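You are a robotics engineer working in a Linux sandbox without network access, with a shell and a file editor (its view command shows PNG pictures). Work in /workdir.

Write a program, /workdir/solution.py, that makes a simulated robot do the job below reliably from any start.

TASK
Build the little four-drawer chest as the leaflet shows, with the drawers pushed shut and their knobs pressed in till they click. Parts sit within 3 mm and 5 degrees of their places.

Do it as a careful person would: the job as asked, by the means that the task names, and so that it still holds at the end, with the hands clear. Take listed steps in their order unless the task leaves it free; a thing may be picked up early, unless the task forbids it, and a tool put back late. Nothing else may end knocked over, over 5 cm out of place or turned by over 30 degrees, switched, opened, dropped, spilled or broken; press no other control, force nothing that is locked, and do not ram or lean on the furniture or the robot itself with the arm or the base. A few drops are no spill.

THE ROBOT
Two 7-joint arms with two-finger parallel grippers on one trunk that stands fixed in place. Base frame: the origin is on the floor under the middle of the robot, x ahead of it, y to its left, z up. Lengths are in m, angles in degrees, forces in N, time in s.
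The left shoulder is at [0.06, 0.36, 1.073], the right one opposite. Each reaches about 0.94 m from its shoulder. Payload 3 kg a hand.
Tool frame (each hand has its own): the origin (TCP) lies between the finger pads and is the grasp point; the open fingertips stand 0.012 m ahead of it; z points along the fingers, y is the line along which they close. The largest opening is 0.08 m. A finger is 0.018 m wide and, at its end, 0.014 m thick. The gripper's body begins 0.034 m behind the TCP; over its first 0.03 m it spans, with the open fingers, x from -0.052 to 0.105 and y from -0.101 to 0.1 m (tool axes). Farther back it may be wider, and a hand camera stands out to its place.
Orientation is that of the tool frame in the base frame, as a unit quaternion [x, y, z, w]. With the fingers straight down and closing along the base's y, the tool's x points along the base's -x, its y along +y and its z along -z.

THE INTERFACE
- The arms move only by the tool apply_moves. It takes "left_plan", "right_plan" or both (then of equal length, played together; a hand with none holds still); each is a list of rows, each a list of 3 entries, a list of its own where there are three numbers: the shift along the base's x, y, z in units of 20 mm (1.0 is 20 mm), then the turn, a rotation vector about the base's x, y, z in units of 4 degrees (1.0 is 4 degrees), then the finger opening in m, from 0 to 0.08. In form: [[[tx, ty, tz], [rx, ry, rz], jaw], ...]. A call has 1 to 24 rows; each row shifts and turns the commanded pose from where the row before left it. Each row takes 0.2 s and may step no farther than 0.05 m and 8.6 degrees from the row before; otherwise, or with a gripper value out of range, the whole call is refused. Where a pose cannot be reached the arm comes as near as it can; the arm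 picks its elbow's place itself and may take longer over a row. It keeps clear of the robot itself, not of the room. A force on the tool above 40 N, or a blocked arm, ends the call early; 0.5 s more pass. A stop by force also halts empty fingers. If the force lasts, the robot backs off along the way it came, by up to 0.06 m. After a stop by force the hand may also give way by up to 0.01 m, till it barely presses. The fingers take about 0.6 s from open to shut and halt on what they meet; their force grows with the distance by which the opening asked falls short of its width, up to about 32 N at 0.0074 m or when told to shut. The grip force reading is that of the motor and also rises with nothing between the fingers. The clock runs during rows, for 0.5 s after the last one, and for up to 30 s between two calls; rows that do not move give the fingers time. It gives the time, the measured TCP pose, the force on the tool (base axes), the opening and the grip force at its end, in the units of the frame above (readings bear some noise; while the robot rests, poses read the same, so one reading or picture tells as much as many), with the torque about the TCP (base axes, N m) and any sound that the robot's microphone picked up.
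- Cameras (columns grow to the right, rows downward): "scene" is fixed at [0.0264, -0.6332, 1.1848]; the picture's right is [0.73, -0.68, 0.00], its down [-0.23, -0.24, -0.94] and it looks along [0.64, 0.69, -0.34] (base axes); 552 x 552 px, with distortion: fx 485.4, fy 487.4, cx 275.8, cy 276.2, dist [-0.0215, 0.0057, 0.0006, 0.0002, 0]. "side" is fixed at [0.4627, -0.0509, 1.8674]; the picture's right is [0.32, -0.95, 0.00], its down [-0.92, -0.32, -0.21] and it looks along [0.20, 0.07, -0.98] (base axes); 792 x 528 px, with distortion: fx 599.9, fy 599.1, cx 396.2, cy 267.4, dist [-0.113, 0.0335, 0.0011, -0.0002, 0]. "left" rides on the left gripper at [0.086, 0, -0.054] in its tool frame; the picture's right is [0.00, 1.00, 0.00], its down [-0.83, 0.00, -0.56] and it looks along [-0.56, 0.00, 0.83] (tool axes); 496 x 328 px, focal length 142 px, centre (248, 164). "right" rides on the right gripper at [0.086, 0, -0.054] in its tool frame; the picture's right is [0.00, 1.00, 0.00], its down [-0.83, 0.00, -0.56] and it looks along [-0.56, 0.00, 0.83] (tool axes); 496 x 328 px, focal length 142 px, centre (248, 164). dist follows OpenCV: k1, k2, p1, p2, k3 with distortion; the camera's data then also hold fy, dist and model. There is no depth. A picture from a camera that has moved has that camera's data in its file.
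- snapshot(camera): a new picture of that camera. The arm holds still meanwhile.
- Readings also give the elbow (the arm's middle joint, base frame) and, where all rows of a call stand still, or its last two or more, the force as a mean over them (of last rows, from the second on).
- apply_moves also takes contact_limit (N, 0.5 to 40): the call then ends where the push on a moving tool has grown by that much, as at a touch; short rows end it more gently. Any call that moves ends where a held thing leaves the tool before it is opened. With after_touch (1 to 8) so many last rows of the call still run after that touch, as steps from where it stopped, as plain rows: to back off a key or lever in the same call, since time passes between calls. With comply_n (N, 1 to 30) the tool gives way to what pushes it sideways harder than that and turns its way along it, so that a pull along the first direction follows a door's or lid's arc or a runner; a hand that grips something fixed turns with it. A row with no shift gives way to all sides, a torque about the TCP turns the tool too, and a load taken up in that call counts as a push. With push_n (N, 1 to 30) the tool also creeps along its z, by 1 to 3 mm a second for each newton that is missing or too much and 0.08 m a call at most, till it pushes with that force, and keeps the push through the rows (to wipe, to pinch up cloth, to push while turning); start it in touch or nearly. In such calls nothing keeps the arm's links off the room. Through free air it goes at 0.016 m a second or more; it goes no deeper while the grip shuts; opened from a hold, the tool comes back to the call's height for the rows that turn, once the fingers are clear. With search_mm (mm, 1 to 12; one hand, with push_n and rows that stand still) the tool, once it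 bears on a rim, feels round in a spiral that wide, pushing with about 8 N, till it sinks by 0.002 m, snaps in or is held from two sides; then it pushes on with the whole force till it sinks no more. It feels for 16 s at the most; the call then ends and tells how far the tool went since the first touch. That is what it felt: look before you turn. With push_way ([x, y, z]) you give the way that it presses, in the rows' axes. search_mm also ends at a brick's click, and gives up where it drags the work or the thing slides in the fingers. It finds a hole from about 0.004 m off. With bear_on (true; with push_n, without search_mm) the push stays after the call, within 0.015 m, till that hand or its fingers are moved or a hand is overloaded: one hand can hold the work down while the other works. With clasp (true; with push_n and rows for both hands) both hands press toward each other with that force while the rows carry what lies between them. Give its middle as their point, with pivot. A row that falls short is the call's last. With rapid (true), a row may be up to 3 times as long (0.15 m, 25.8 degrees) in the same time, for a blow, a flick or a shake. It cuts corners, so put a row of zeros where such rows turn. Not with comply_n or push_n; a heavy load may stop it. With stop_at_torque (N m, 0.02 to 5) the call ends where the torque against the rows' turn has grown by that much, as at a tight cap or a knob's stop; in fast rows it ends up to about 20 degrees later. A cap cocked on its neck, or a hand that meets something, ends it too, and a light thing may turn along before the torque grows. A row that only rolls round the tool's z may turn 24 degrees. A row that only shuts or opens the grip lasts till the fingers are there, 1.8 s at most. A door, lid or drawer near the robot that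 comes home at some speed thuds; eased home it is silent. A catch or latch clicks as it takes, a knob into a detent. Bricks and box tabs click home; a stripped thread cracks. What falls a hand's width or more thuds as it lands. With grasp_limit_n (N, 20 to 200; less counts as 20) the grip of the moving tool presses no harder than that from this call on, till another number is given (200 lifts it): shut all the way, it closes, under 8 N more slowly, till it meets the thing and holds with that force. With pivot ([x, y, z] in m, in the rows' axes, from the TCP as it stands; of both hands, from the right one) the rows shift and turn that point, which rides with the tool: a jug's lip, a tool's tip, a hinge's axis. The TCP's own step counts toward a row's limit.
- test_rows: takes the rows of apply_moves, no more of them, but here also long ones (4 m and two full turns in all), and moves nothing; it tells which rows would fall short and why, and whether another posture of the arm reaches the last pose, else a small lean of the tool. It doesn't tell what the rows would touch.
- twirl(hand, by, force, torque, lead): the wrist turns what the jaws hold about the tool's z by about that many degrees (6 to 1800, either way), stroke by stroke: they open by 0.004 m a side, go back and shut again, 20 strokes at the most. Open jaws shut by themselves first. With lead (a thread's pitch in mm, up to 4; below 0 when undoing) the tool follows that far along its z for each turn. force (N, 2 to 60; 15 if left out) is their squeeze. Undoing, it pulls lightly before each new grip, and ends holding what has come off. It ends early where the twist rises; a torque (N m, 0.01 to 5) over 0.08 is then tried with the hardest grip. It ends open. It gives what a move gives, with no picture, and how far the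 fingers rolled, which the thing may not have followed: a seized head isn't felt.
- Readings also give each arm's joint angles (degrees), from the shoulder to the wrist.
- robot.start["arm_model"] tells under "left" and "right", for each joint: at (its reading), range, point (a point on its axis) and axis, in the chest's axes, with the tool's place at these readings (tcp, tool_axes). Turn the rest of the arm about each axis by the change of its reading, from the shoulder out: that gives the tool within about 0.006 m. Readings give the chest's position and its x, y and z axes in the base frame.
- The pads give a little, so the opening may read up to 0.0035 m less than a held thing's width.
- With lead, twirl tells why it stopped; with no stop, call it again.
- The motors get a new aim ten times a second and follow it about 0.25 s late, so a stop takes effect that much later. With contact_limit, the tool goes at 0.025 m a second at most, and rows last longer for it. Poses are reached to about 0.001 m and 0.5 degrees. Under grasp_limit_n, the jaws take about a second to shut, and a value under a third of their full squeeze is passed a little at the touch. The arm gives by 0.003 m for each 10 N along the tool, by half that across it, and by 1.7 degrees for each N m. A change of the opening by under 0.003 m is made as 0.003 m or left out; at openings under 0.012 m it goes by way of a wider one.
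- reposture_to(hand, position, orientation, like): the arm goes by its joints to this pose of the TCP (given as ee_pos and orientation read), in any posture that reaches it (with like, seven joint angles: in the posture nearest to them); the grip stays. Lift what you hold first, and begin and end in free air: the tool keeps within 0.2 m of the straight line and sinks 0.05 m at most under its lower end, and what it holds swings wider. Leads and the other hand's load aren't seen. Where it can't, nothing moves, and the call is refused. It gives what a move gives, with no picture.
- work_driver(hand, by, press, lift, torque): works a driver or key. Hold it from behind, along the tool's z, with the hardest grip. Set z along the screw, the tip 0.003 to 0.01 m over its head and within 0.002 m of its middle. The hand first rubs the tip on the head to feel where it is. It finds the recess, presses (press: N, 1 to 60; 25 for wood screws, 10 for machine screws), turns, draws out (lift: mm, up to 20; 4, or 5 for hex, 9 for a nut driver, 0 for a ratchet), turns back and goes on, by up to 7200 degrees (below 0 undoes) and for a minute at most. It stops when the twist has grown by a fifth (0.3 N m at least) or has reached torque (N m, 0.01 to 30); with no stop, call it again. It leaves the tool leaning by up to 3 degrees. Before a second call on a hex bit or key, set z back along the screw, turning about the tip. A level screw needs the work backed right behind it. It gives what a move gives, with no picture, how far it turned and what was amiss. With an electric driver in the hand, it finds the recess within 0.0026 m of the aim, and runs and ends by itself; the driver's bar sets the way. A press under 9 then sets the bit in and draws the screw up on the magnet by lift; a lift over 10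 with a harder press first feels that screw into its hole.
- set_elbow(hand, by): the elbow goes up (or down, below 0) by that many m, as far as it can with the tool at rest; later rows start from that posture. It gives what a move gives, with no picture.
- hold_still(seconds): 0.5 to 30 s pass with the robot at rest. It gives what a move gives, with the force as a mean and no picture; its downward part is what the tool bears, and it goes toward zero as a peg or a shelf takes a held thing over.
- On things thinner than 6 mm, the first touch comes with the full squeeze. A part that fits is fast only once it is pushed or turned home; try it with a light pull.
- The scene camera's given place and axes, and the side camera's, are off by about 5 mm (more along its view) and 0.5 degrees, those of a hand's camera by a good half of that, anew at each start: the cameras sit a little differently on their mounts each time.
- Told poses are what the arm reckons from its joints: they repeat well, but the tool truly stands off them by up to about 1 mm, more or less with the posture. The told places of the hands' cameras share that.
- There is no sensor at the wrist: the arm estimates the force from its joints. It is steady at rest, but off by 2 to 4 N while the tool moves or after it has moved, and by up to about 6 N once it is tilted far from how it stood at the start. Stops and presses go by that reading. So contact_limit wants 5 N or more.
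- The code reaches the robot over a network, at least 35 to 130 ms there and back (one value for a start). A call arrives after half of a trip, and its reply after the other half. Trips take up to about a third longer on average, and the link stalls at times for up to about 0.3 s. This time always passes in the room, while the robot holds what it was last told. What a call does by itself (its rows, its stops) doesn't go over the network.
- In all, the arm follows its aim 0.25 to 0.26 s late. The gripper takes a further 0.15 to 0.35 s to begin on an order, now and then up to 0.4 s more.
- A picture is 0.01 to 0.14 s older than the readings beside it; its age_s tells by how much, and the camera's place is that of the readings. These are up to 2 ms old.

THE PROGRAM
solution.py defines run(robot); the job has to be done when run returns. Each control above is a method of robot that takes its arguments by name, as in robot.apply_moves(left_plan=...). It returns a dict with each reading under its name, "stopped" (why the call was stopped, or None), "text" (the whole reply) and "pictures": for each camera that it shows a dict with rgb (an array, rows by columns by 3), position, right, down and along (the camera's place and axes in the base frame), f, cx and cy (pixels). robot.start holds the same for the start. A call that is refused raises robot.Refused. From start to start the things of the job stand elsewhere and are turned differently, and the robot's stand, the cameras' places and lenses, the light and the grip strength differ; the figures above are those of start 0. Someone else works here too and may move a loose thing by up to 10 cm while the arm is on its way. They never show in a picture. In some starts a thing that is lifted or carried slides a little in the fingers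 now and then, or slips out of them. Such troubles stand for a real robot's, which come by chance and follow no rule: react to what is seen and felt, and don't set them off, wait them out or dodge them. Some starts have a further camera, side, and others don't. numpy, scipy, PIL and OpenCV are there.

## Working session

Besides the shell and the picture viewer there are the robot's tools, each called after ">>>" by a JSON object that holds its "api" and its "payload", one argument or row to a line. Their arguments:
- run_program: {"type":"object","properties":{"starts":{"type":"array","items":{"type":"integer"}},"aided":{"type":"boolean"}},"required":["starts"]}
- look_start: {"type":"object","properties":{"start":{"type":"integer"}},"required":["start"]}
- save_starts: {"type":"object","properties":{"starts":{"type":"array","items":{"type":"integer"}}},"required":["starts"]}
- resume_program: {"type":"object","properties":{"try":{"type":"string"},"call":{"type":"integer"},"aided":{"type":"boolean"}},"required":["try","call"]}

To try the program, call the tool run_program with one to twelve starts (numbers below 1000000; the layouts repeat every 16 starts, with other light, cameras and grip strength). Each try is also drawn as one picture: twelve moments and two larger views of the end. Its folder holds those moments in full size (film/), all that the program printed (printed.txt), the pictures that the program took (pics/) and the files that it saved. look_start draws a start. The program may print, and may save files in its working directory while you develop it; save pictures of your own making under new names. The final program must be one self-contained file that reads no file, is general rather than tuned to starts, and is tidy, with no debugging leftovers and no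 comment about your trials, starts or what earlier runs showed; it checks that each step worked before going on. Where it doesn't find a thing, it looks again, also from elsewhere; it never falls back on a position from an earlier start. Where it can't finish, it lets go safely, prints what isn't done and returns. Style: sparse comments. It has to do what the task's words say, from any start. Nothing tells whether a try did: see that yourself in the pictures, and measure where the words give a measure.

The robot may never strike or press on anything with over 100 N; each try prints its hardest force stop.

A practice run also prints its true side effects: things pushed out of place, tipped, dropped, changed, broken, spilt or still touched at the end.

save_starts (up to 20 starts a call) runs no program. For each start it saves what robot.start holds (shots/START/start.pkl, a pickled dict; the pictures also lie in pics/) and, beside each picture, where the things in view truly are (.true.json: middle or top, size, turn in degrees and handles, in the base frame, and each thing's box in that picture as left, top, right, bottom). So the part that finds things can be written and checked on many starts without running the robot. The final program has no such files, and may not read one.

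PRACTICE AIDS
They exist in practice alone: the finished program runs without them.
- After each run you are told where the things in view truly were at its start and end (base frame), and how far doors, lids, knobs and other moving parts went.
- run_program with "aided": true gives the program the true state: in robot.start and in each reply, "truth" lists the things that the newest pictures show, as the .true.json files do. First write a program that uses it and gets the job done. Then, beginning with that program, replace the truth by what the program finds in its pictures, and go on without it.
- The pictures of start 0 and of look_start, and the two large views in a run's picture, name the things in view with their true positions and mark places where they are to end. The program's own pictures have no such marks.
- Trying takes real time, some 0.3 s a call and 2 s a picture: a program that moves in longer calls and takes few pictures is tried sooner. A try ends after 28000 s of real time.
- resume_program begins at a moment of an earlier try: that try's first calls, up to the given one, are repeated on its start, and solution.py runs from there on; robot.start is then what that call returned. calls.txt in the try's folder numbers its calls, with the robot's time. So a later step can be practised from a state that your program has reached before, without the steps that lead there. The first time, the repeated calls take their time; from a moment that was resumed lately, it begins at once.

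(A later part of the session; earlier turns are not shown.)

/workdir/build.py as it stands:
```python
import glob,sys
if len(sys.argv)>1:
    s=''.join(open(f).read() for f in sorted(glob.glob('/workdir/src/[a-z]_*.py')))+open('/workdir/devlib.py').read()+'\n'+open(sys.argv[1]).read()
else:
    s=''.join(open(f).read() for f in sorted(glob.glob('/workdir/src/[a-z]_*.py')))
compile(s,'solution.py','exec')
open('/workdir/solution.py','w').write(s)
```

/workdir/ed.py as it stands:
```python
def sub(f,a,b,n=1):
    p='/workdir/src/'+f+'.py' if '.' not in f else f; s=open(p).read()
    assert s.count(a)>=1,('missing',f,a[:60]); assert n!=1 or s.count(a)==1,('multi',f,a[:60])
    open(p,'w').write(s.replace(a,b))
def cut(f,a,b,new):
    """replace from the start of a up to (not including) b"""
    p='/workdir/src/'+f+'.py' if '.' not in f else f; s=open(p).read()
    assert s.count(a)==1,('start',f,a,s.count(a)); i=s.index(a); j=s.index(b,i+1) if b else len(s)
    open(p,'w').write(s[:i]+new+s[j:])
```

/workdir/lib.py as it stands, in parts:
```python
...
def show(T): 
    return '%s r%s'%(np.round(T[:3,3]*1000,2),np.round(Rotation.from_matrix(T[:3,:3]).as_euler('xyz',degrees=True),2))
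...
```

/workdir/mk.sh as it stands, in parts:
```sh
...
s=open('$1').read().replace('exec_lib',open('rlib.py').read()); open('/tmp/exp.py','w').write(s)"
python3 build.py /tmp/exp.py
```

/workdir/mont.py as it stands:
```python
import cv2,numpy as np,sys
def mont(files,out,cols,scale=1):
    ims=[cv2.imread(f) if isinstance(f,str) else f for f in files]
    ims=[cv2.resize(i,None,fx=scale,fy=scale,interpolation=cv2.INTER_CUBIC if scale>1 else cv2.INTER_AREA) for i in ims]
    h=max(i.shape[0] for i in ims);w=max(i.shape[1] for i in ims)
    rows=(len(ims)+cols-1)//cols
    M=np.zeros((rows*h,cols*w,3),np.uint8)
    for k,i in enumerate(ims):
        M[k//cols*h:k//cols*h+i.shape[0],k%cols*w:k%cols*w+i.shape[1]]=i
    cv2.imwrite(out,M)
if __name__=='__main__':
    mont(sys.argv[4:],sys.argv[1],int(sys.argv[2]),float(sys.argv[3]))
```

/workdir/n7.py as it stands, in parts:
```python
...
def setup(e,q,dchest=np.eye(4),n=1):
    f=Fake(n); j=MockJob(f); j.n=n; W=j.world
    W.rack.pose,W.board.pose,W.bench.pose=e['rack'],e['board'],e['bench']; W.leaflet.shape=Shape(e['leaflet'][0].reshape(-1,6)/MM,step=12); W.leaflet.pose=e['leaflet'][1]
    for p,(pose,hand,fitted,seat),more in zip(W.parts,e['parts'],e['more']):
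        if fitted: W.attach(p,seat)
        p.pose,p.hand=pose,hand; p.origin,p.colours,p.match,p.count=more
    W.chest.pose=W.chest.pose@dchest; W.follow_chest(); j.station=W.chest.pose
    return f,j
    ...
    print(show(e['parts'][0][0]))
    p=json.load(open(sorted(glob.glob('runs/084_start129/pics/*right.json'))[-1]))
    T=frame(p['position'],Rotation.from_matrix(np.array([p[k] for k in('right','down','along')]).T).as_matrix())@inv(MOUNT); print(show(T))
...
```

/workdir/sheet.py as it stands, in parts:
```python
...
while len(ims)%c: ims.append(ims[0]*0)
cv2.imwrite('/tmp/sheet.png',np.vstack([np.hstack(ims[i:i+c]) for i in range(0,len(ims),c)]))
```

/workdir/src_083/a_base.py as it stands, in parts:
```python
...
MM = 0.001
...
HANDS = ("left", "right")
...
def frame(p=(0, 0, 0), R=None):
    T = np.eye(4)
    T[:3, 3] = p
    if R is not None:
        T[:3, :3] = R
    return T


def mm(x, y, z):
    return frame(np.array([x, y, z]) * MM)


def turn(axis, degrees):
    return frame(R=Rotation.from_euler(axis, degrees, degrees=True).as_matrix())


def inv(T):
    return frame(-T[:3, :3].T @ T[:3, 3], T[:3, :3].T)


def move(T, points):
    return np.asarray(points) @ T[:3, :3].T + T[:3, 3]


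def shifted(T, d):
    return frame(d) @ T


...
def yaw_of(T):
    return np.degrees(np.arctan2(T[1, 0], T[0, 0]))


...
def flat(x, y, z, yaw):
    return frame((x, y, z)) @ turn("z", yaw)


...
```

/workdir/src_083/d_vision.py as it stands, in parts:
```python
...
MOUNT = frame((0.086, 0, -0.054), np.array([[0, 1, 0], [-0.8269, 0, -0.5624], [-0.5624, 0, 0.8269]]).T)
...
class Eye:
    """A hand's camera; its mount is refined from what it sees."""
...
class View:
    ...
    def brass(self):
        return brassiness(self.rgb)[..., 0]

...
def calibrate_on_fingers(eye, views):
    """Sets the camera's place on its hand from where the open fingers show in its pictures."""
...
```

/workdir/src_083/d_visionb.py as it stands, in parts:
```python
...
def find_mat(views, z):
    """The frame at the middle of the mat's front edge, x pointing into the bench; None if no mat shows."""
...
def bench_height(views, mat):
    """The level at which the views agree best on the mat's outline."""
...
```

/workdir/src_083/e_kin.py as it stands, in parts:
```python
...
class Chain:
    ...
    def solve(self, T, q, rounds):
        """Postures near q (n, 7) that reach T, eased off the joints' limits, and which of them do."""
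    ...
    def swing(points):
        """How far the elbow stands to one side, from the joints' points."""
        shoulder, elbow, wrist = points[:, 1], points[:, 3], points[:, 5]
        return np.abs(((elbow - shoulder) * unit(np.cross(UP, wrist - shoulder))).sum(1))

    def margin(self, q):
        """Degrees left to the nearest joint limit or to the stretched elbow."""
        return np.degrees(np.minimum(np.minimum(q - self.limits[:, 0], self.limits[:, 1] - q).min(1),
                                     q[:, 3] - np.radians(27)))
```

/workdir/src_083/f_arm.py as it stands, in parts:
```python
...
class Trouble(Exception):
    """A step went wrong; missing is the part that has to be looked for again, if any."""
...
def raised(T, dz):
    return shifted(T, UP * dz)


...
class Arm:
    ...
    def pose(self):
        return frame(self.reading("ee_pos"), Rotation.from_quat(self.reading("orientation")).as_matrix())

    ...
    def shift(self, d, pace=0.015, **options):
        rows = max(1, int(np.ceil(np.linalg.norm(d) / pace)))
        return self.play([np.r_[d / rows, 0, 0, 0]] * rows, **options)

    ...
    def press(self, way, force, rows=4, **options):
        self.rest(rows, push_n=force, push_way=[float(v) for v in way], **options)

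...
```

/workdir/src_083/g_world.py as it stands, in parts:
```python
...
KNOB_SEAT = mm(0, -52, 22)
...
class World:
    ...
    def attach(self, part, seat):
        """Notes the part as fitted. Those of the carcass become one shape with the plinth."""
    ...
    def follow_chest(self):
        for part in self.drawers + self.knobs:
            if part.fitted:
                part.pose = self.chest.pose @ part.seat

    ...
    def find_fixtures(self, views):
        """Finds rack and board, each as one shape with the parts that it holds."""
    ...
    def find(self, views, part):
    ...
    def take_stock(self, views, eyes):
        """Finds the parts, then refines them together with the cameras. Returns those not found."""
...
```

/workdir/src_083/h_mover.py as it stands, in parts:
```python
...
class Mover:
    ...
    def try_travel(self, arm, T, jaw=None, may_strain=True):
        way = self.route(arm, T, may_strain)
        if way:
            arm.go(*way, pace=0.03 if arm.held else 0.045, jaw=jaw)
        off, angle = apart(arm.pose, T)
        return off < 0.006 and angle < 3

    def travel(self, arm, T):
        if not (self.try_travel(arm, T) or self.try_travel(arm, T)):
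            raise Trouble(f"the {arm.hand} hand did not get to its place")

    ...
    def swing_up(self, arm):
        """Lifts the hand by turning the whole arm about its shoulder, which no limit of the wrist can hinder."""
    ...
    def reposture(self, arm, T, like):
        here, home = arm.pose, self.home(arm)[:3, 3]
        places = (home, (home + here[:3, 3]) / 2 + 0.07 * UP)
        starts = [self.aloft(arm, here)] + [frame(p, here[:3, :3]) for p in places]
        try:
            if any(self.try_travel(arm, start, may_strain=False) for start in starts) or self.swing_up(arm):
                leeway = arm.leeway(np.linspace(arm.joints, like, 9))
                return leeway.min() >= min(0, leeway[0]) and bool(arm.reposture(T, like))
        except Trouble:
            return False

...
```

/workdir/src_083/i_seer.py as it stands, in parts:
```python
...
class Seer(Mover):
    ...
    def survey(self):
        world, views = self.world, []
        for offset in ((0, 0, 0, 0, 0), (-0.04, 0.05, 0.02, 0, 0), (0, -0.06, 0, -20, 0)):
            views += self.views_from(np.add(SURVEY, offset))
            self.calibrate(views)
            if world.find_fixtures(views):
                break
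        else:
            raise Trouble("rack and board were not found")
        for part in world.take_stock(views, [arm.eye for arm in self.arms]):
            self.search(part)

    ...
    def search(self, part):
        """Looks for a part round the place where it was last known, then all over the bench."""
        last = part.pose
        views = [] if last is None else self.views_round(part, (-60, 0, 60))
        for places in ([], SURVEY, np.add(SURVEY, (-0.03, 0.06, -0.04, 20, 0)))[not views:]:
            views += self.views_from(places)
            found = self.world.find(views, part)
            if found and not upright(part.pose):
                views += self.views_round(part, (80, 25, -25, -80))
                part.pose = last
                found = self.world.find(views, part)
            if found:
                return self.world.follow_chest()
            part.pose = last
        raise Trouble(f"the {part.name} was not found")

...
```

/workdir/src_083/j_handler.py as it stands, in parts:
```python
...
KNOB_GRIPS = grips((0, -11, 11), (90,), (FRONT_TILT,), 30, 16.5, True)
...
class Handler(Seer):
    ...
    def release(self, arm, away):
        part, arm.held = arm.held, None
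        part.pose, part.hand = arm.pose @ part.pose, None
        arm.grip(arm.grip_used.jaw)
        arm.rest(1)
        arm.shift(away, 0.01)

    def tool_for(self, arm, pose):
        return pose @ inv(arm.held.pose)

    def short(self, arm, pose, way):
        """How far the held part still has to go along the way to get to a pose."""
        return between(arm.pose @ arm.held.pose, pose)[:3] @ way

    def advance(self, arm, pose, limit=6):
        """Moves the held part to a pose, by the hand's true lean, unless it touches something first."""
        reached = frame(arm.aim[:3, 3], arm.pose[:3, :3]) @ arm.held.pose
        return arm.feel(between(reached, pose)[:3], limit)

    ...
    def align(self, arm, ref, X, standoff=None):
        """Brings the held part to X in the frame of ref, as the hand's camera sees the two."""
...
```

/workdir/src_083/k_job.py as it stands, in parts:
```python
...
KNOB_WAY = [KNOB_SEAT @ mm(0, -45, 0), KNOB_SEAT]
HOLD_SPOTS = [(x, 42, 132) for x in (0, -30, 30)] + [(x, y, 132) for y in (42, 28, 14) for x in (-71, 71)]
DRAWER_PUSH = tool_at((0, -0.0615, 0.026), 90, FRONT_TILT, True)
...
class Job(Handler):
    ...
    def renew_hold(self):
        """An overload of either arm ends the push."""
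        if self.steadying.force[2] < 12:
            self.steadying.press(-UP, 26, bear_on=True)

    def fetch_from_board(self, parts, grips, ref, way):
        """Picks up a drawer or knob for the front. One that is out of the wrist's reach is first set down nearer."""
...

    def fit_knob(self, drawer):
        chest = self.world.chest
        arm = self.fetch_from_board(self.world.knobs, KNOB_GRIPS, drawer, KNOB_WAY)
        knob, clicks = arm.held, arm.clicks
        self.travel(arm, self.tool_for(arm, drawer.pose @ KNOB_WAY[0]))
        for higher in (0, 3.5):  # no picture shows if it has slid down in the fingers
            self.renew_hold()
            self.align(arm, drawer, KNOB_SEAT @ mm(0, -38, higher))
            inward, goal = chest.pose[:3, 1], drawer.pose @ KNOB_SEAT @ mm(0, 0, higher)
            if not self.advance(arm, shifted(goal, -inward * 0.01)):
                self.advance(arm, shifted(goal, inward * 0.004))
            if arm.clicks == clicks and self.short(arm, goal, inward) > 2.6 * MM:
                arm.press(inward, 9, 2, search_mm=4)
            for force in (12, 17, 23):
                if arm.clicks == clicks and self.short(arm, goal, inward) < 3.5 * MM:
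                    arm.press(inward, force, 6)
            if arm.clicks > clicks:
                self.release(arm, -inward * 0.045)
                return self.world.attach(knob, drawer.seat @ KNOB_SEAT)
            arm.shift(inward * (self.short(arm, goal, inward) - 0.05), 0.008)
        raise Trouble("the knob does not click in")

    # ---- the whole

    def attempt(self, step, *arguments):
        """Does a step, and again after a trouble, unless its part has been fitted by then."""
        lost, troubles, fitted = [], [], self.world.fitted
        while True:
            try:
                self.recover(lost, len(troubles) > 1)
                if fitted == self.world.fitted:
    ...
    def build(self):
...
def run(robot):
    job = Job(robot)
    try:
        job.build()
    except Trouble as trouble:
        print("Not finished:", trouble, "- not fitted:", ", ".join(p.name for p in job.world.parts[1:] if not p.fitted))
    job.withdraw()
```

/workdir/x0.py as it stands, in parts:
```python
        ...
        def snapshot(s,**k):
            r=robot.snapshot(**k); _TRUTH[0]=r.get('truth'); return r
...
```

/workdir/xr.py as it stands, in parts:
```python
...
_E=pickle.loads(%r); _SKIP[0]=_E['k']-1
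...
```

```bash
cd /workdir && export OMP_NUM_THREADS=1; cat > n8.py <<'E'
from lib import *
import glob,re
def load(f):
    E=[]
    with open(f,'rb') as h:
        while 1:
            try: E.append(pickle.load(h))
            except EOFError: return E
rows=[]
for d in sorted(glob.glob('runs/075*')+glob.glob('runs/08[23]*')):
    try: L=open(d+'/trace.txt').read().split('# # fit_knob')[1:]
    except: continue
    E={(e['kind'],e['n']):e for e in load(d+'/events.pkl')}
    for k,b in enumerate(L):
        n=int(re.findall(r'held v(\d+) knob',b)[-1]); e=E['held',n]; s=E['sight',n]
        pre,post=b.rsplit('# held v%d'%n,1)
        P=lambda l:np.array(re.search(r'\[([-\d. ]+)\] r\[',l).group(1).split(),float)
        lp=[l for l in pre.split('\n') if ' r apply' in l]; lq=[l for l in post.split('\n') if ' r apply' in l]
        at=P(lp[-1]); g=P([l for l in lp if ' n2  ' in l and 'w0.016' in l][0 if 'contact_limit\': 5' not in pre else -1])
        touch_=P([l for l in lq if 'contact_limit' in l][0]); fin=P(lq[-2])
        tk=min((t for t in e['truth'] if t['name']=='drawer knob'),key=lambda t:np.linalg.norm(np.array(t['centre'])*1e3-at))
        C=s['after']; kc=np.array(tk['centre'])*1e3+touch_-at
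        ds=[(kc-np.array(t['centre'])*1e3)@C[:3,:3] for t in e['truth'] if t['name']=='small drawer']
        off=min(ds,key=lambda v:abs(v[0])+abs(v[2]))
        tp=[t for t in e['truth'] if t['name']=='chest plinth']
        long='search_mm' in post and eval(re.search(r'touch: (\[.*?\])',post).group(1))[0]>0.003
        rows.append((k,off[0],off[2],g[2],touch_[2]-g[2]-(26 if k<2 else 77),C[2,3]*1e3,e['board'][2,3]*1e3,tk['tilt'],long,((fin-touch_)@C[:3,:3])[0],(fin-touch_)[2],e['after'][1,3]*1e3,tk['yaw']-yaw_of(C)))
        if long or abs(off[2])>1.3: print(d[5:],np.round(rows[-1],1))
R=np.array(rows,float); R=R[abs(R[:,1])<10]; R=R[abs(R[:,2])<10]; np.save('/tmp/kn.npy',R)
print('k side up graspz dz chestz level tilt long moved_side moved_up heldy yaw')
for m in (R[:,0]<2,R[:,0]>=2): print(m.sum(),np.median(R[m],0).round(2),'\n',R[m].std(0).round(2))
print(np.corrcoef(R[:,[1,2,4,5,6,9,10,11]].T).round(2))
E
python3 n8.py; python3 - <<'E'
import sys; sys.path.insert(0,'/workdir')
from lib import *
import json
for n in (659,668,689,700,751,753,761,763):
    p=json.load(open('/workdir/runs/084_start124/pics/%d_right.json'%n))
    print(n,show(frame(p['position'],Rotation.from_matrix(np.array([p[k] for k in('right','down','along')]).T).as_matrix())@inv(MOUNT)))
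E
```

```text
075_start101 [  3.    1.6  -1.7 769.3  -1.3 739.  739.8  89.    0.  494.1 245.5   0.    1.2]
075_start93 [  0.   -1.   -1.1 769.2  -1.  739.6 740.7  90.    1.    1.2   0.4  -0.    1.3]
075_start93 [  1.   -0.   -0.5 769.6  -0.8 740.2 740.7  88.    1.    1.4   0.2  -0.    4.3]
075_start93 [  3.    0.3  -1.7 769.2  -1.7 739.6 740.7  87.    0.  464.7 245.6   0.   -0.9]
075_start96 [  3.   -0.9  -0.3 768.6  -0.2 739.2 739.7  89.    1.  404.8 244.1   0.1   0.5]
075_start99 [  0.    0.1  -1.7 768.8  -2.  738.6 739.6  90.    1.   -0.4   3.3  -0.1   0.4]
075_start99 [  2.   -1.4  -1.3 768.5  -1.2 739.2 739.6  90.    1.    0.1   1.2  -0.   -0.5]
075_start99 [  3.   -1.2  -1.9 769.2  -1.3 738.6 739.6  89.    0.  284.3 244.1   0.    0.4]
082_start103 [  0.    0.1  -2.  769.5  -1.1 739.  740.1  88.    1.   -0.1   1.4  -0.   -0.5]
082_start103 [  1.    0.1  -1.6 769.5  -1.  739.5 740.1  90.    0.    0.3   0.4  -0.1  -0.5]
082_start103 [  2.   -2.2  -1.4 769.5  -0.8 739.4 740.1  90.    1.    0.1   0.6  -0.    0.3]
082_start104 [  0.   -0.   -1.4 769.6  -1.2 739.9 740.3  89.    0.    0.    0.7  -0.    0.6]
082_start104 [  1.   -1.6   0.6 769.    0.3 740.3 740.3  88.    1.    1.6  -0.6   0.3   3.2]
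082_start106 [  2.    0.3   1.5 767.2   1.  738.7 738.2  89.    0.   -0.4  -1.2   0.    0.2]
082_start108 [  0.    0.3  -1.6 768.9  -1.  739.  740.1  90.    0.    0.5   0.3   0.    0.1]
082_start108 [  1.   -0.5  -1.6 768.8  -0.9 739.3 740.1  89.    1.    0.1   1.1  -0.   -0.8]
082_start108 [  3.    1.6  -0.3 769.   -0.7 739.6 740.1  90.    1.  178.4 244.4  -0.   -0.2]
082_start109 [  1.   -1.7   0.4 769.1   0.7 740.4 739.9  90.    1.    2.2  -0.9   0.    0.1]
083_start110 [  1.   -2.2  -0.4 770.   -0.6 740.  740.6  90.    1.    1.8   0.8   0.1  -0.5]
083_start110 [  2.   -1.4  -0.8 769.6  -0.5 739.5 740.6  87.    1.    0.    0.4   0.1   0.3]
083_start111 [  0.   -0.   -1.4 768.1  -0.8 738.9 739.2  90.    0.   -0.5   0.9   0.1   0.3]
083_start111 [  2.   -0.3   1.7 768.2   1.4 740.1 739.2  90.    0.   -0.1   0.    0.   -0.2]
083_start114 [  2.    2.4   1.7 767.6   1.2 739.2 738.4  90.    0.   -0.9  -0.5   0.    0.9]
083_start117 [  0.   -1.8   0.  768.7   0.1 739.1 739.2  90.    1.    0.8   0.5  -0.    0.2]
083_start121 [  2.    0.1  -0.9 768.9  -0.9 738.2 739.3  90.    1.   -0.9   0.8  -0.    1.4]
083_start121 [  3.    0.6  -1.3 768.3  -1.7 737.6 739.3  90.    0.  460.6 245.3  -0.1   0.1]
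k side up graspz dz chestz level tilt long moved_side moved_up heldy yaw
54 [  0.5    0.08  -0.25 768.65  -0.4  739.25 739.61  90.     0.    -0.11   0.4   -0.     0.1 ] 
 [0.5  0.92 0.67 0.7  0.59 0.65 0.69 0.54 0.37 0.76 0.61 0.06 0.81]
54 [  2.5    0.05  -0.2  768.7   -0.25 739.41 739.61  90.     0.     0.47   1.15  -0.01   0.06] 
 [  0.5    0.88   0.84   0.77   0.71   0.66   0.69   0.9    0.31 184.94 121.04   0.05   0.91]
[[ 1.    0.09  0.03 -0.17 -0.23  0.15  0.14 -0.22]
 [ 0.09  1.    0.86  0.17 -0.38 -0.12 -0.08  0.04]
 [ 0.03  0.86  1.    0.26 -0.38 -0.14 -0.07  0.12]
 [-0.17  0.17  0.26  1.    0.69 -0.12 -0.02  0.2 ]
 [-0.23 -0.38 -0.38  0.69  1.   -0.06 -0.    0.17]
 [ 0.15 -0.12 -0.14 -0.12 -0.06  1.    0.92 -0.08]
 [ 0.14 -0.08 -0.07 -0.02 -0.    0.92  1.   -0.05]
 [-0.22  0.04  0.12  0.2   0.17 -0.08 -0.05  1.  ]]
659 [ 625.22 -221.73  787.1 ] r[-179.75  -46.93    0.2 ]
668 [577.41  -2.66 793.66] r[-179.99  -46.75   -0.96]
689 [ 625.36 -295.24  787.59] r[179.91 -46.95   0.16]
700 [574.9  -70.5  794.98] r[179.74 -46.97  -0.44]
751 [ 598.01 -221.89  812.26] r[-179.78  -46.75   -0.  ]
753 [ 625.95 -222.09  787.97] r[-179.78  -46.72   -0.  ]
761 [567.42  -0.17 845.16] r[-179.77  -47.33   -0.64]
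763 [578.06  -3.32 845.16] r[-179.78  -47.35   -1.14]
```

```bash
cd /workdir && export OMP_NUM_THREADS=1; cat lib.py | head -40; sed -n '/^def sigmas/,/^def fit/p' src/*vision*.py; cat > n9.py <<'E'
from lib import *
import json,glob
def pic(d,n):
    f=glob.glob('runs/%s/pics/%d_*.json'%(d,n))[0]; p=json.load(open(f)); p['rgb']=cv2.imread(f[:-4]+'png')[...,::-1]; return p
ims=[]
for d,n in [('084_start124',n) for n in (763,777,792,813,833,843,913,981)]+[('084_start129',n) for n in (747,750,757,759,761)]:
    v=View(pic(d,n),Eye('right'),0.0165)
    a=v.rgb[150:250,208:288,::-1].clip(0,255).astype(np.uint8); b=np.dstack([(v.brass[150:250,208:288]*1000).astype(np.uint8)]*3)
    im=cv2.resize(np.vstack([a,b]),None,fx=3,fy=3,interpolation=cv2.INTER_CUBIC); cv2.putText(im,str(n),(5,20),0,0.7,(0,255,255),2); ims.append(im)
ims.append(ims[0]*0)
cv2.imwrite('/tmp/sheet.png',np.vstack([np.hstack(ims[:7]),np.hstack(ims[7:])]))
E
python3 n9.py
```

```text
import glob,pickle,json
exec(''.join(open(f).read() for f in sorted(glob.glob('/workdir/src/[a-z]_*.py'))))
from mont import mont
def overlay(v,things,scale=3,crop=None,scene=(),dots=True):
    im=np.clip(255*(v.rgb[:,:,::-1]/255.)**0.75,0,255).astype(np.uint8)
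    im=cv2.resize(im,None,fx=scale,fy=scale,interpolation=cv2.INTER_CUBIC)
    allp=[]
    for t in things:
        if t.pose is None: continue
        P,px,n,l,_=v.edges(t,list(things)+list(scene),0)
        allp.append(px)
        if dots:
            for p in px: cv2.circle(im,tuple(np.round(((p+0.5)*scale-0.5)*16).astype(int)),12,(255,255,0),-1,cv2.LINE_AA,4)
    if crop=='auto':
        a=np.vstack(allp); crop=(max(0,a[:,0].min()-8),a[:,0].max()+8,max(0,a[:,1].min()-8),a[:,1].max()+8) if len(a) else None
    if crop: im=im[int(crop[2]*scale):int(crop[3]*scale),int(crop[0]*scale):int(crop[1]*scale)]
    return np.ascontiguousarray(im[::-1,::-1])
def truth_things(truth):
    out=[]
    for t in [t for t in truth if 'foot_top_z' in t]:
        x,y,z=t['centre']; T=flat(x,y,t['foot_top_z'][0],t['yaw']); n=t['name']
        m={'chest plinth':(PLINTH,mm(0,0,0)),'left side panel':(LEFT_SIDE,mm(-3,0,0)),'right side panel':(RIGHT_SIDE,mm(3,0,0)),'middle panel':(MIDDLE,mm(0,0,0)),'back panel':(BACK,mm(0,0,0)),'dowel':(DOWEL,mm(0,0,0)),'chest top':(TOP,mm(0,0,0)),'small drawer':(DRAWER,mm(0,0,0)),'drawer knob':(KNOB,mm(0,0,10))}
        if n in m: out.append(Thing(n,m[n][0],T@m[n][1]))
    return out
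def show(T): 
    return '%s r%s'%(np.round(T[:3,3]*1000,2),np.round(Rotation.from_matrix(T[:3,:3]).as_euler('xyz',degrees=True),2))
def loadlog(f):
    log=pickle.load(open(f,'rb')); eyes={h:Eye(h) for h in HANDS}
    views=[View(p,eyes[h],r[h+'_gripper_width']) for h,r,p,t in log]
    return log,eyes,views
np.set_printoptions(suppress=True,linewidth=160)
def loadfit(run):
    log,eyes,views=loadlog(run+'/log.pkl')
    th=truth_things(max([l[3] for l in log],key=len))
    E,Ps=pickle.load(open(run+'/fit.pkl','rb'))
    for h in eyes: eyes[h].pose=E[h]
    for t,P in zip(th,Ps): t.pose=P
    return views,th
def fuse(pairs,ax,val,ur,vr,res=0.1,grid=5,dmax=0.2,scene=(),gamma=0.7):
    """pairs (view,thing); plane axis ax = val (mm) in the part's frame"""
def sigmas(x, y, z, rx, ry, rz, axes=np.eye(3)):
    """How unsure a pose is, in mm and degrees along and about the axes; as a matrix that makes steps of unit noise."""
    return linalg.block_diag(axes, axes) * np.maximum(np.r_[np.array([x, y, z]) * MM, np.radians([rx, ry, rz])], 1e-6)


def hinged(spread, T):
    """The spread of a pose T that turns about its parent's origin instead of its own."""
    return np.vstack([spread[:3] + np.cross(spread[3:].T, T[:3, 3]).T, spread[3:]])


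def centred(spread, thing):
    """The spread of a thing that turns about its middle."""
    return hinged(spread, frame(-thing.pose[:3, :3] @ thing.shape.middle))


ON_BENCH = sigmas(20, 20, 0, 0, 0, 10)


def fit(views, free, scene=(), reaches=(3, 2, 1.2)):
```

View /tmp/sheet.png

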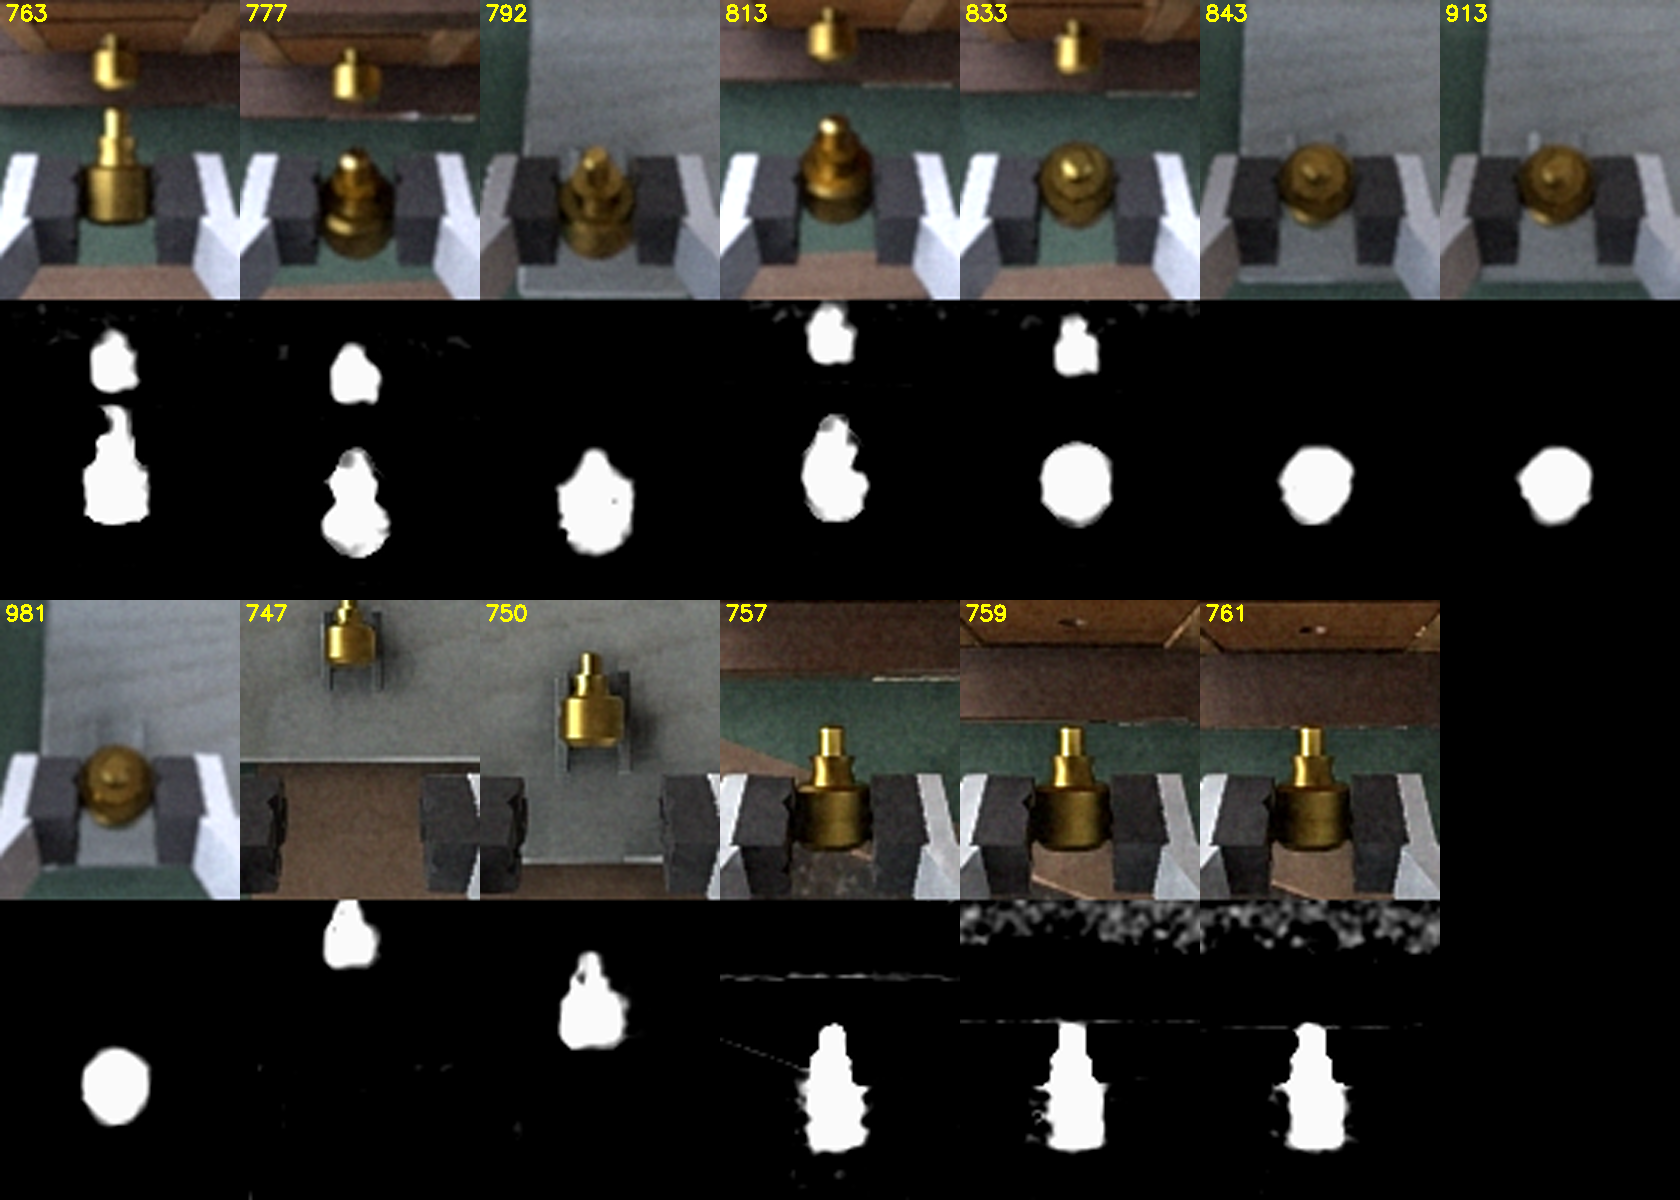

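```bash
cd /workdir && export OMP_NUM_THREADS=1; python3 - <<'E'
s=open('n8.py').read()
s=s.replace("        rows.append((k,","        kn=int(re.findall(r'sight v(\\d+) knob',b)[-1]); kz=E['sight',kn]['after'][2,3]*1e3\n        X.append((off[2],touch_[2]-g[2]-(26 if k<2 else 77),C[2,3]*1e3-e['board'][2,3]*1e3,kz-18-e['board'][2,3]*1e3,g[2]-kz-11,touch_[2]-at[2],g[2]-769,tk['tilt']))\n        rows.append((k,").replace("rows=[]","rows=[]; X=[]").replace("if long or abs(off[2])>1.3:","if 0:")
s=s[:s.index('R=np.array(rows')]+"""
X=np.array(X); print('up dz chest-level knob-level graspreach move graspz tilt'); print(X.mean(0).round(2),X.std(0).round(2),X.min(0).round(1),X.max(0).round(1),sep='\\n')
res=X[:,1]-X[:,2]+X[:,3]; print('reach',res.mean(),res.std(),res.min(),res.max()); u=X[:,0]-X[:,2]+X[:,3]; print('up after fix',u.mean(),u.std(),u.min(),u.max()); u=X[:,0]-X[:,1]; print('up if dz=0',u.mean(),u.std(),u.min(),u.max())
"""
exec(s)
E
grep -n "def sight(" -A16 src/*.py | head -5; grep -ln "def fit_knob\|def reposture\|def search\|^def run" src/*.py; cat ed.py
```

```text
up dz chest-level knob-level graspreach move graspz tilt
[-0.28 -0.31 -0.2  -0.    0.12 -0.01 -0.35 89.66]
[0.76 0.65 0.53 0.04 0.44 0.47 0.73 0.75]
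[-2.  -2.  -1.8 -0.1 -0.7 -1.7 -2.2 87. ]
[ 1.7  1.5  1.1  0.1  1.7  1.1  1.6 90. ]
reach -0.11189407794600154 0.374207863531565 -1.0123486526133547 0.7630878759276811
up after fix -0.08040187528721753 0.5440483980416573 -1.1480442576002376 1.2486761826870627
up if dz=0 0.031492202658783996 0.3957275460295411 -0.8999999596726487 0.9999588811331019
src/i_seer.py:81:    def sight(self, view, thing, enough=GOOD, earlier=()):
src/i_seer.py-82-        """Refines the pose of a thing that stands on something; returns by how much it was off."""
src/i_seer.py-83-        before, spin = thing.pose, 0 if thing.shape in (DOWEL, KNOB) else 0.03 / thing.shape.radius
src/i_seer.py-84-        sizes = [7] if thing.shape is DOWEL else [7, 25]
src/i_seer.py-85-        spreads = [sigmas(size, size, 0, 0, 0, min(size * spin, 17)) for size in sizes]
src/f_arm.py
src/h_mover.py
src/i_seer.py
src/k_job.py
def sub(f,a,b,n=1):
    p='/workdir/src/'+f+'.py' if '.' not in f else f; s=open(p).read()
    assert s.count(a)>=1,('missing',f,a[:60]); assert n!=1 or s.count(a)==1,('multi',f,a[:60])
    open(p,'w').write(s.replace(a,b))
def cut(f,a,b,new):
    """replace from the start of a up to (not including) b"""
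    p='/workdir/src/'+f+'.py' if '.' not in f else f; s=open(p).read()
    assert s.count(a)==1,('start',f,a,s.count(a)); i=s.index(a); j=s.index(b,i+1) if b else len(s)
    open(p,'w').write(s[:i]+new+s[j:])
```

```bash
cd /workdir && export OMP_NUM_THREADS=1; cp -r src src_084; python3 - <<'E'
from ed import *
cut('k_job','    def fit_knob(self, drawer):','    # ---- the whole','''    def fit_knob(self, drawer):
        world, chest = self.world, self.world.chest
        arm = self.fetch_from_board(world.knobs, KNOB_GRIPS, drawer, KNOB_WAY)
        knob, clicks = arm.held, arm.clicks
        self.travel(arm, self.tool_for(arm, drawer.pose @ KNOB_WAY[0]))
        self.renew_hold()
        self.align(arm, drawer, KNOB_SEAT @ mm(0, -38, 0))
        inward = chest.pose[:3, 1]
        goal = raised(drawer.pose @ KNOB_SEAT, world.level - chest.pose[2, 3])  # the arm tells heights best
        if not self.advance(arm, shifted(goal, -inward * 0.01)):
            self.advance(arm, shifted(goal, inward * 0.004))
        if arm.clicks == clicks and self.short(arm, goal, inward) > 2.6 * MM:
            arm.press(inward, 9, 2, search_mm=4)
        for force in (12, 17, 23):
            if arm.clicks == clicks and self.short(arm, goal, inward) < 3.5 * MM:
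                arm.press(inward, force, 6)
        if arm.clicks == clicks:
            arm.shift(inward * (self.short(arm, goal, inward) - 0.05), 0.008)
            knob.pose = knob.gripped = knob.pose @ KNOB_REARED
            raise Trouble("the knob does not click in")
        self.release(arm, -inward * 0.045)
        world.attach(knob, drawer.seat @ KNOB_SEAT)

''')
sub('k_job','HOLD_SPOTS = [','''# A knob that misses its hole may rear in the fingers. Put back as if it had, it falls level either way.
KNOB_REARED = mm(0, -9, 0) @ turn("x", 40) @ mm(0, 9, 0)
HOLD_SPOTS = [''')
sub('k_job','''        job.build()
    except Trouble as trouble:''','''        job.build()
    except Exception as trouble:''')
sub('h_mover','''            if any(self.try_travel(arm, start, may_strain=False) for start in starts) or self.swing_up(arm):
''','''            if (any(self.try_travel(arm, start, may_strain=False) for start in starts) or self.swing_up(arm)
                    or any(self.try_travel(arm, start) for start in starts)):
''')
sub('i_seer','''            found = self.world.find(views, part)
            if found and not''','''            found = views and self.world.find(views, part)
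            if found and not''')
sub('i_seer','if world.find_fixtures(views):','if views and world.find_fixtures(views):')
s=open('build.py').read()
if 're.sub' not in s:
    s=s.replace("compile(s,","import re; s=re.sub(r'\\n+(# -{40,} )',r'\\n\\n\\n\\1',s)\ncompile(s,"); open('build.py','w').write(s)
E
cat > xp.py <<'E'
"""eyes and fixtures of a plain run, from its survey pictures"""
from lib import *
import sys,json
def pic(f):
    p=json.load(open(f)); p['rgb']=cv2.imread(f[:-4]+'png')[...,::-1]; return p
fs=sorted(f for h in HANDS for f in glob.glob('runs/%s/pics/*_%s.json'%(sys.argv[1],h)))
print([f.split('/')[-1][:5] for f in fs[:18]])
eyes={h:Eye(h) for h in HANDS}; V=[View(pic(f),eyes[f[:-5].split('_')[-1]],0.08) for f in fs[:15]]
for h in HANDS: calibrate_on_fingers(eyes[h],V)
W=World(); mat=find_mat(V[:4],0.783); W.bench.pose=find_mat(V[:4],bench_height(V[:4],mat))
print(W.find_fixtures(V[4:]),W.take_stock(V[4:],list(eyes.values())),W.level,show(W.board.pose))
pickle.dump(dict(eyes=[eyes[h].pose for h in HANDS],rack=W.rack.pose,board=W.board.pose,bench=W.bench.pose),open('/tmp/xp.pkl','wb'))
E
python3 xp.py 084_start124
```

```text
['000_l', '000_r', '008_r', '016_l', '024_l', '029_l', '035_l', '040_l', '049_r', '054_r', '060_r', '065_r', '071_r', '076_r', '082_r', '092_l', '094_l', '098_l']
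True [] 0.739007772418402 [ 735.94 -331.76  739.01] r[ -0.    -0.   -90.04]
```

```bash
cd /workdir && export OMP_NUM_THREADS=1; python3 - <<'E'
import pickle
x=pickle.load(open('/tmp/xp.pkl','rb'))
open('h8.py','w').write('''
_E.update(pickle.loads(%r))
_J3=Job.__init__
def _j3(self,r):
    _J3(self,r); W=self.world; L,R=self.arms
    W.chest.pose=flat(0.680,-0.037,W.level,-91); W.follow_chest(); self.steadying=L; L.jaw=R.jaw=0
    a,b=[k for k in W.knobs if not k.fitted]; b.pose=W.board.pose@W.knobs[3].home; b.origin=None
    a.origin=W.board.pose@W.knobs[0].home; R.held,R.grip_used,a.hand=a,KNOB_GRIPS[0],'right'; a.pose=a.gripped=inv(KNOB_GRIPS[0].pose)
    def once(name,value=None,times=1):
        left=[times]
        def f(*a,**k):
            left[0]-=1
            if not left[0]: delattr(self,name)
            return value
        setattr(self,name,f)
    once('recover'); once('fetch_from_board',R); once('travel'); once('align'); once('advance',True)
Job.__init__=_j3
def _knobs(job,tag):
    T=job.robot.snapshot(camera='right')['truth']; R=job.arms[1]
    t=min((t for t in T if t['name']=='drawer knob'),key=lambda t:np.linalg.norm(t['centre']-R.pose[:3,3]))
    print(tag,'%%.0f'%%R.state['time_s'],t['centre'],t['yaw'],t['tilt'],np.round((t['centre']-R.pose[:3,3])*1e3,1))
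_pb=Handler.put_back
def _pb2(self,arm):
    _knobs(self,'failed')
    try: _pb(self,arm)
    finally: _knobs(self,'put')
Handler.put_back=_pb2
_al=Handler.align; _ERR=[-4.5,0,4.5,99,0,0,0,0]
def _al2(self,arm,*a):
    _al(self,arm,*a); e=_ERR.pop(0); _knobs(self,'aligned %%s'%%e)
    if e==99:
        arm.held.pose=arm.held.gripped=arm.held.pose@KNOB_REARED; raise Trouble('level one')
    arm.held.pose=arm.held.pose@mm(0,0,-e)
Handler.align=_al2
'''%pickle.dumps(x))
E
python3 xr.py 082_start108 21 h8.py
```

```text
082_start108 call 662 fit_knob
```

>>> {"api": "resume_program", "payload": {
  "try": "084_start124",
  "call": 716,
  "aided": true
}}

```text
start 124: the program ran to its end; ended at 1364 s after 262 calls; force stops 0; side effects: none; picture: runs/086_start124/film.png
truly, at the start (base frame, m): chest plinth middle [0.754, -0.084, 0.751], turned -177.0 degrees; left side panel middle [0.638, 0.312, 0.801], turned -90.0 degrees; right side panel middle [0.638, 0.188, 0.801], turned -90.0 degrees; middle panel middle [0.635, 0.25, 0.801], turned -90.0 degrees; back panel middle [0.65, 0.11, 0.797], turned 0.0 degrees; dowel middle [0.838, 0.051, 0.755], turned -35.0 degrees; dowel middle [0.644, 0.134, 0.764], turned -6.0 degrees; chest top middle [0.83, 0.247, 0.768], turned 11.0 degrees; small drawer middle [0.782, -0.221, 0.771], turned -90.0 degrees; small drawer middle [0.782, -0.294, 0.771], turned -90.0 degrees; small drawer middle [0.782, -0.367, 0.771], turned -90.0 degrees; small drawer middle [0.782, -0.44, 0.771], turned -90.0 degrees; drawer knob middle [0.656, -0.22, 0.758], turned -90.0 degrees; drawer knob middle [0.656, -0.293, 0.758], turned -90.0 degrees; drawer knob middle [0.656, -0.366, 0.758], turned -90.0 degrees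; drawer knob middle [0.656, -0.439, 0.758], turned -90.0 degrees
truly, at the end (base frame, m): chest plinth middle [0.69, -0.036, 0.751], turned -94.0 degrees; left side panel middle [0.697, 0.027, 0.806], turned -93.0 degrees; right side panel middle [0.688, -0.101, 0.806], turned -93.0 degrees; middle panel middle [0.686, -0.036, 0.806], turned -94.0 degrees; back panel middle [0.737, -0.039, 0.81], turned -94.0 degrees; dowel middle [0.694, 0.03, 0.859], turned 143.0 degrees; chest top middle [0.689, -0.036, 0.877], turned 87.0 degrees; small drawer middle [0.689, -0.002, 0.835], turned -94.0 degrees; small drawer middle [0.689, -0.003, 0.784], turned -94.0 degrees; small drawer middle [0.685, -0.07, 0.784], turned -93.0 degrees; small drawer middle [0.685, -0.07, 0.835], turned -94.0 degrees; drawer knob middle [0.637, 0.001, 0.784], turned -94.0 degrees; drawer knob middle [0.632, -0.067, 0.784], turned -93.0 degrees; drawer knob middle [0.637, 0.001, 0.835], turned -94.0 degrees; drawer knob middle [0.632, -0.067, 0.835], turned -94.0 degrees; net curtain middle [0.451, 0.528, 1.41], its own corners [[0.343, 0.54, 0.91], [0.541, 0.535, 0.904], [0.563, 0.529, 1.905], [0.36, 0.528, 1.912]], 1% lying open
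truly, parts that move: sample box right side turns from 90 (shut) to 0 (open) degrees: 0 at the start, 0 to 0 on the way, 0 at the end; sample box right lid wing turns from 90 (shut) to 0 (open) degrees: 0 at the start, 0 to 0 on the way, 0 at the end; street window inner sliding window slides from 0 (shut) to 550 (open) mm: 0 at the start, 0 to 0 on the way, 0 at the end; sample box right back ear turns from 90 (shut) to 0 (open) degrees: 0 at the start, 0 to 0 on the way, 0 at the end
trouble: the knob does not click in
failed 974 [0.578, -0.003, 0.838] -100.0 138 [ 4.3  0.2 -3.1]
put 988 [0.655, -0.222, 0.758] -90.0 90 [  6.9  -0.3 -46.2]
aligned -4.5 1016 [0.591, 0.001, 0.835] -93.0 90 [  8.6  -0.2 -10.5]
trouble: the knob does not click in
failed 1038 [0.586, 0.001, 0.834] -92.0 90 [  6.3   0.9 -10.4]
put 1051 [0.652, -0.222, 0.758] -88.0 90 [  0.1   0.5 -52.4]
aligned 0 1114 [0.594, 0.003, 0.836] -92.0 90 [ 8.5  0.1 -9.9]
kno1124 aligned 4.5 1200 [0.592, -0.063, 0.836] -94.0 90 [ 10.2  -0.7 -10. ]
trouble: the knob does not click in
failed 1228 [0.585, -0.059, 0.845] -85.0 141 [ 4.6 -0.1 -3.3]
put 1240 [0.665, -0.223, 0.758] -91.0 90 [  7.1   1.1 -46.4]
aligned 99 1265 [0.594, -0.064, 0.835] -94.0 90 [10.2 -0.1 -9.2]
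trouble: level one
failed 1265 [0.594, -0.064, 0.835] -94.0 90 [10.2 -0.1 -9.2]
put 1279 [0.659, -0.223, 0.758] -90.0 90 [  3.    0.4 -54.4]
aligned 0 1338 [0.594, -0.065, 0.835] -93.0 90 [ 10.    0.  -10.1]
kno1346
```

```bash
cd /workdir && export OMP_NUM_THREADS=1; ls runs/084_start129/film | tr '\n' ' '; cat > n10.py <<'E'
from n7 import *
e=next(e for e in E if e['k']==21); f,j=setup(e,None); L,R=j.arms
p=json.load(open(sorted(glob.glob('runs/084_start129/pics/*right.json'))[-1]))
T=frame(p['position'],Rotation.from_matrix(np.array([p[k] for k in('right','down','along')]).T).as_matrix())@inv(MOUNT)
A=shifted(T,-np.array([0.9,-0.44,0])*0.006)
c=json.load(open('runs/084_start129/pics/000_scene.json')); C=frame(c['position'],np.array([c[k] for k in('right','down','along')]).T)
seeds=np.random.default_rng(0).uniform(*R.chain.limits.T,(600,7)); q,ok,pts=R.chain.solve(A,seeds,30)
for _ in range(12): q2,ok2,pts2=R.chain.solve(A,seeds,2); seeds=q2
q,pts=np.vstack([q[ok],q2[ok2]]),np.vstack([pts[ok],pts2[ok2]]); m=(R.chain.swing(pts)<0.1)&(pts[:,3,2]>1.2); q,pts=q[m],pts[m]
kept=[]
for a,b in zip(q,pts):
    if all(np.abs(a-k).max()>0.5 for k,_ in kept): kept.append((a,b))
for a,b in sorted(kept,key=lambda k:k[0][2]):
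    x=move(inv(C),b[[3,5]]); print(np.degrees(a).round(),R.chain.swing(b[None]).round(3),R.chain.margin(a[None]).round(),(x[:,:2]/x[:,2:]*c['f']+[c['cx'],c['cy']]).round().tolist())
print(np.degrees(R.chain.limits).round().tolist())
im=[cv2.imread(g) for g in sorted(glob.glob('runs/084_start129/film/*'))]; print([i.shape for i in im[-4:]])
cv2.imwrite('/tmp/sheet.png',(255*(np.hstack([i for i in im if i.shape==im[0].shape][-3:])/255.)**0.6).astype(np.uint8))
E
python3 n10.py
```

```text
00_0s.png 01_37s.png 02_89s.png 03_125s.png 04_183s.png 05_233s.png 06_324s.png 07_407s.png 08_561s.png 09_768s.png 10_855s.png 11_982s.png [  47.   21.  -28.  146. -125.   30.   -9.] [0.053] [28.] [[71.0, -7.0], [190.0, 192.0]]
[  14.   18.    3.  148. -125.   38.  -17.] [0.005] [26.] [[69.0, -21.0], [186.0, 194.0]]
[ -29.   24.   43.  150. -126.   50.  -27.] [0.09] [24.] [[63.0, -30.0], [180.0, 196.0]]
[-117.  -26.  137.  144. -127.   23.   -2.] [0.093] [27.] [[72.0, 6.0], [194.0, 191.0]]
[[-164.0, 164.0], [-99.0, 99.0], [-164.0, 164.0], [6.0, 174.0], [-164.0, 164.0], [-33.0, 179.0], [-209.0, 119.0]]
[(400, 640, 3), (400, 640, 3), (400, 640, 3), (400, 640, 3)]
```

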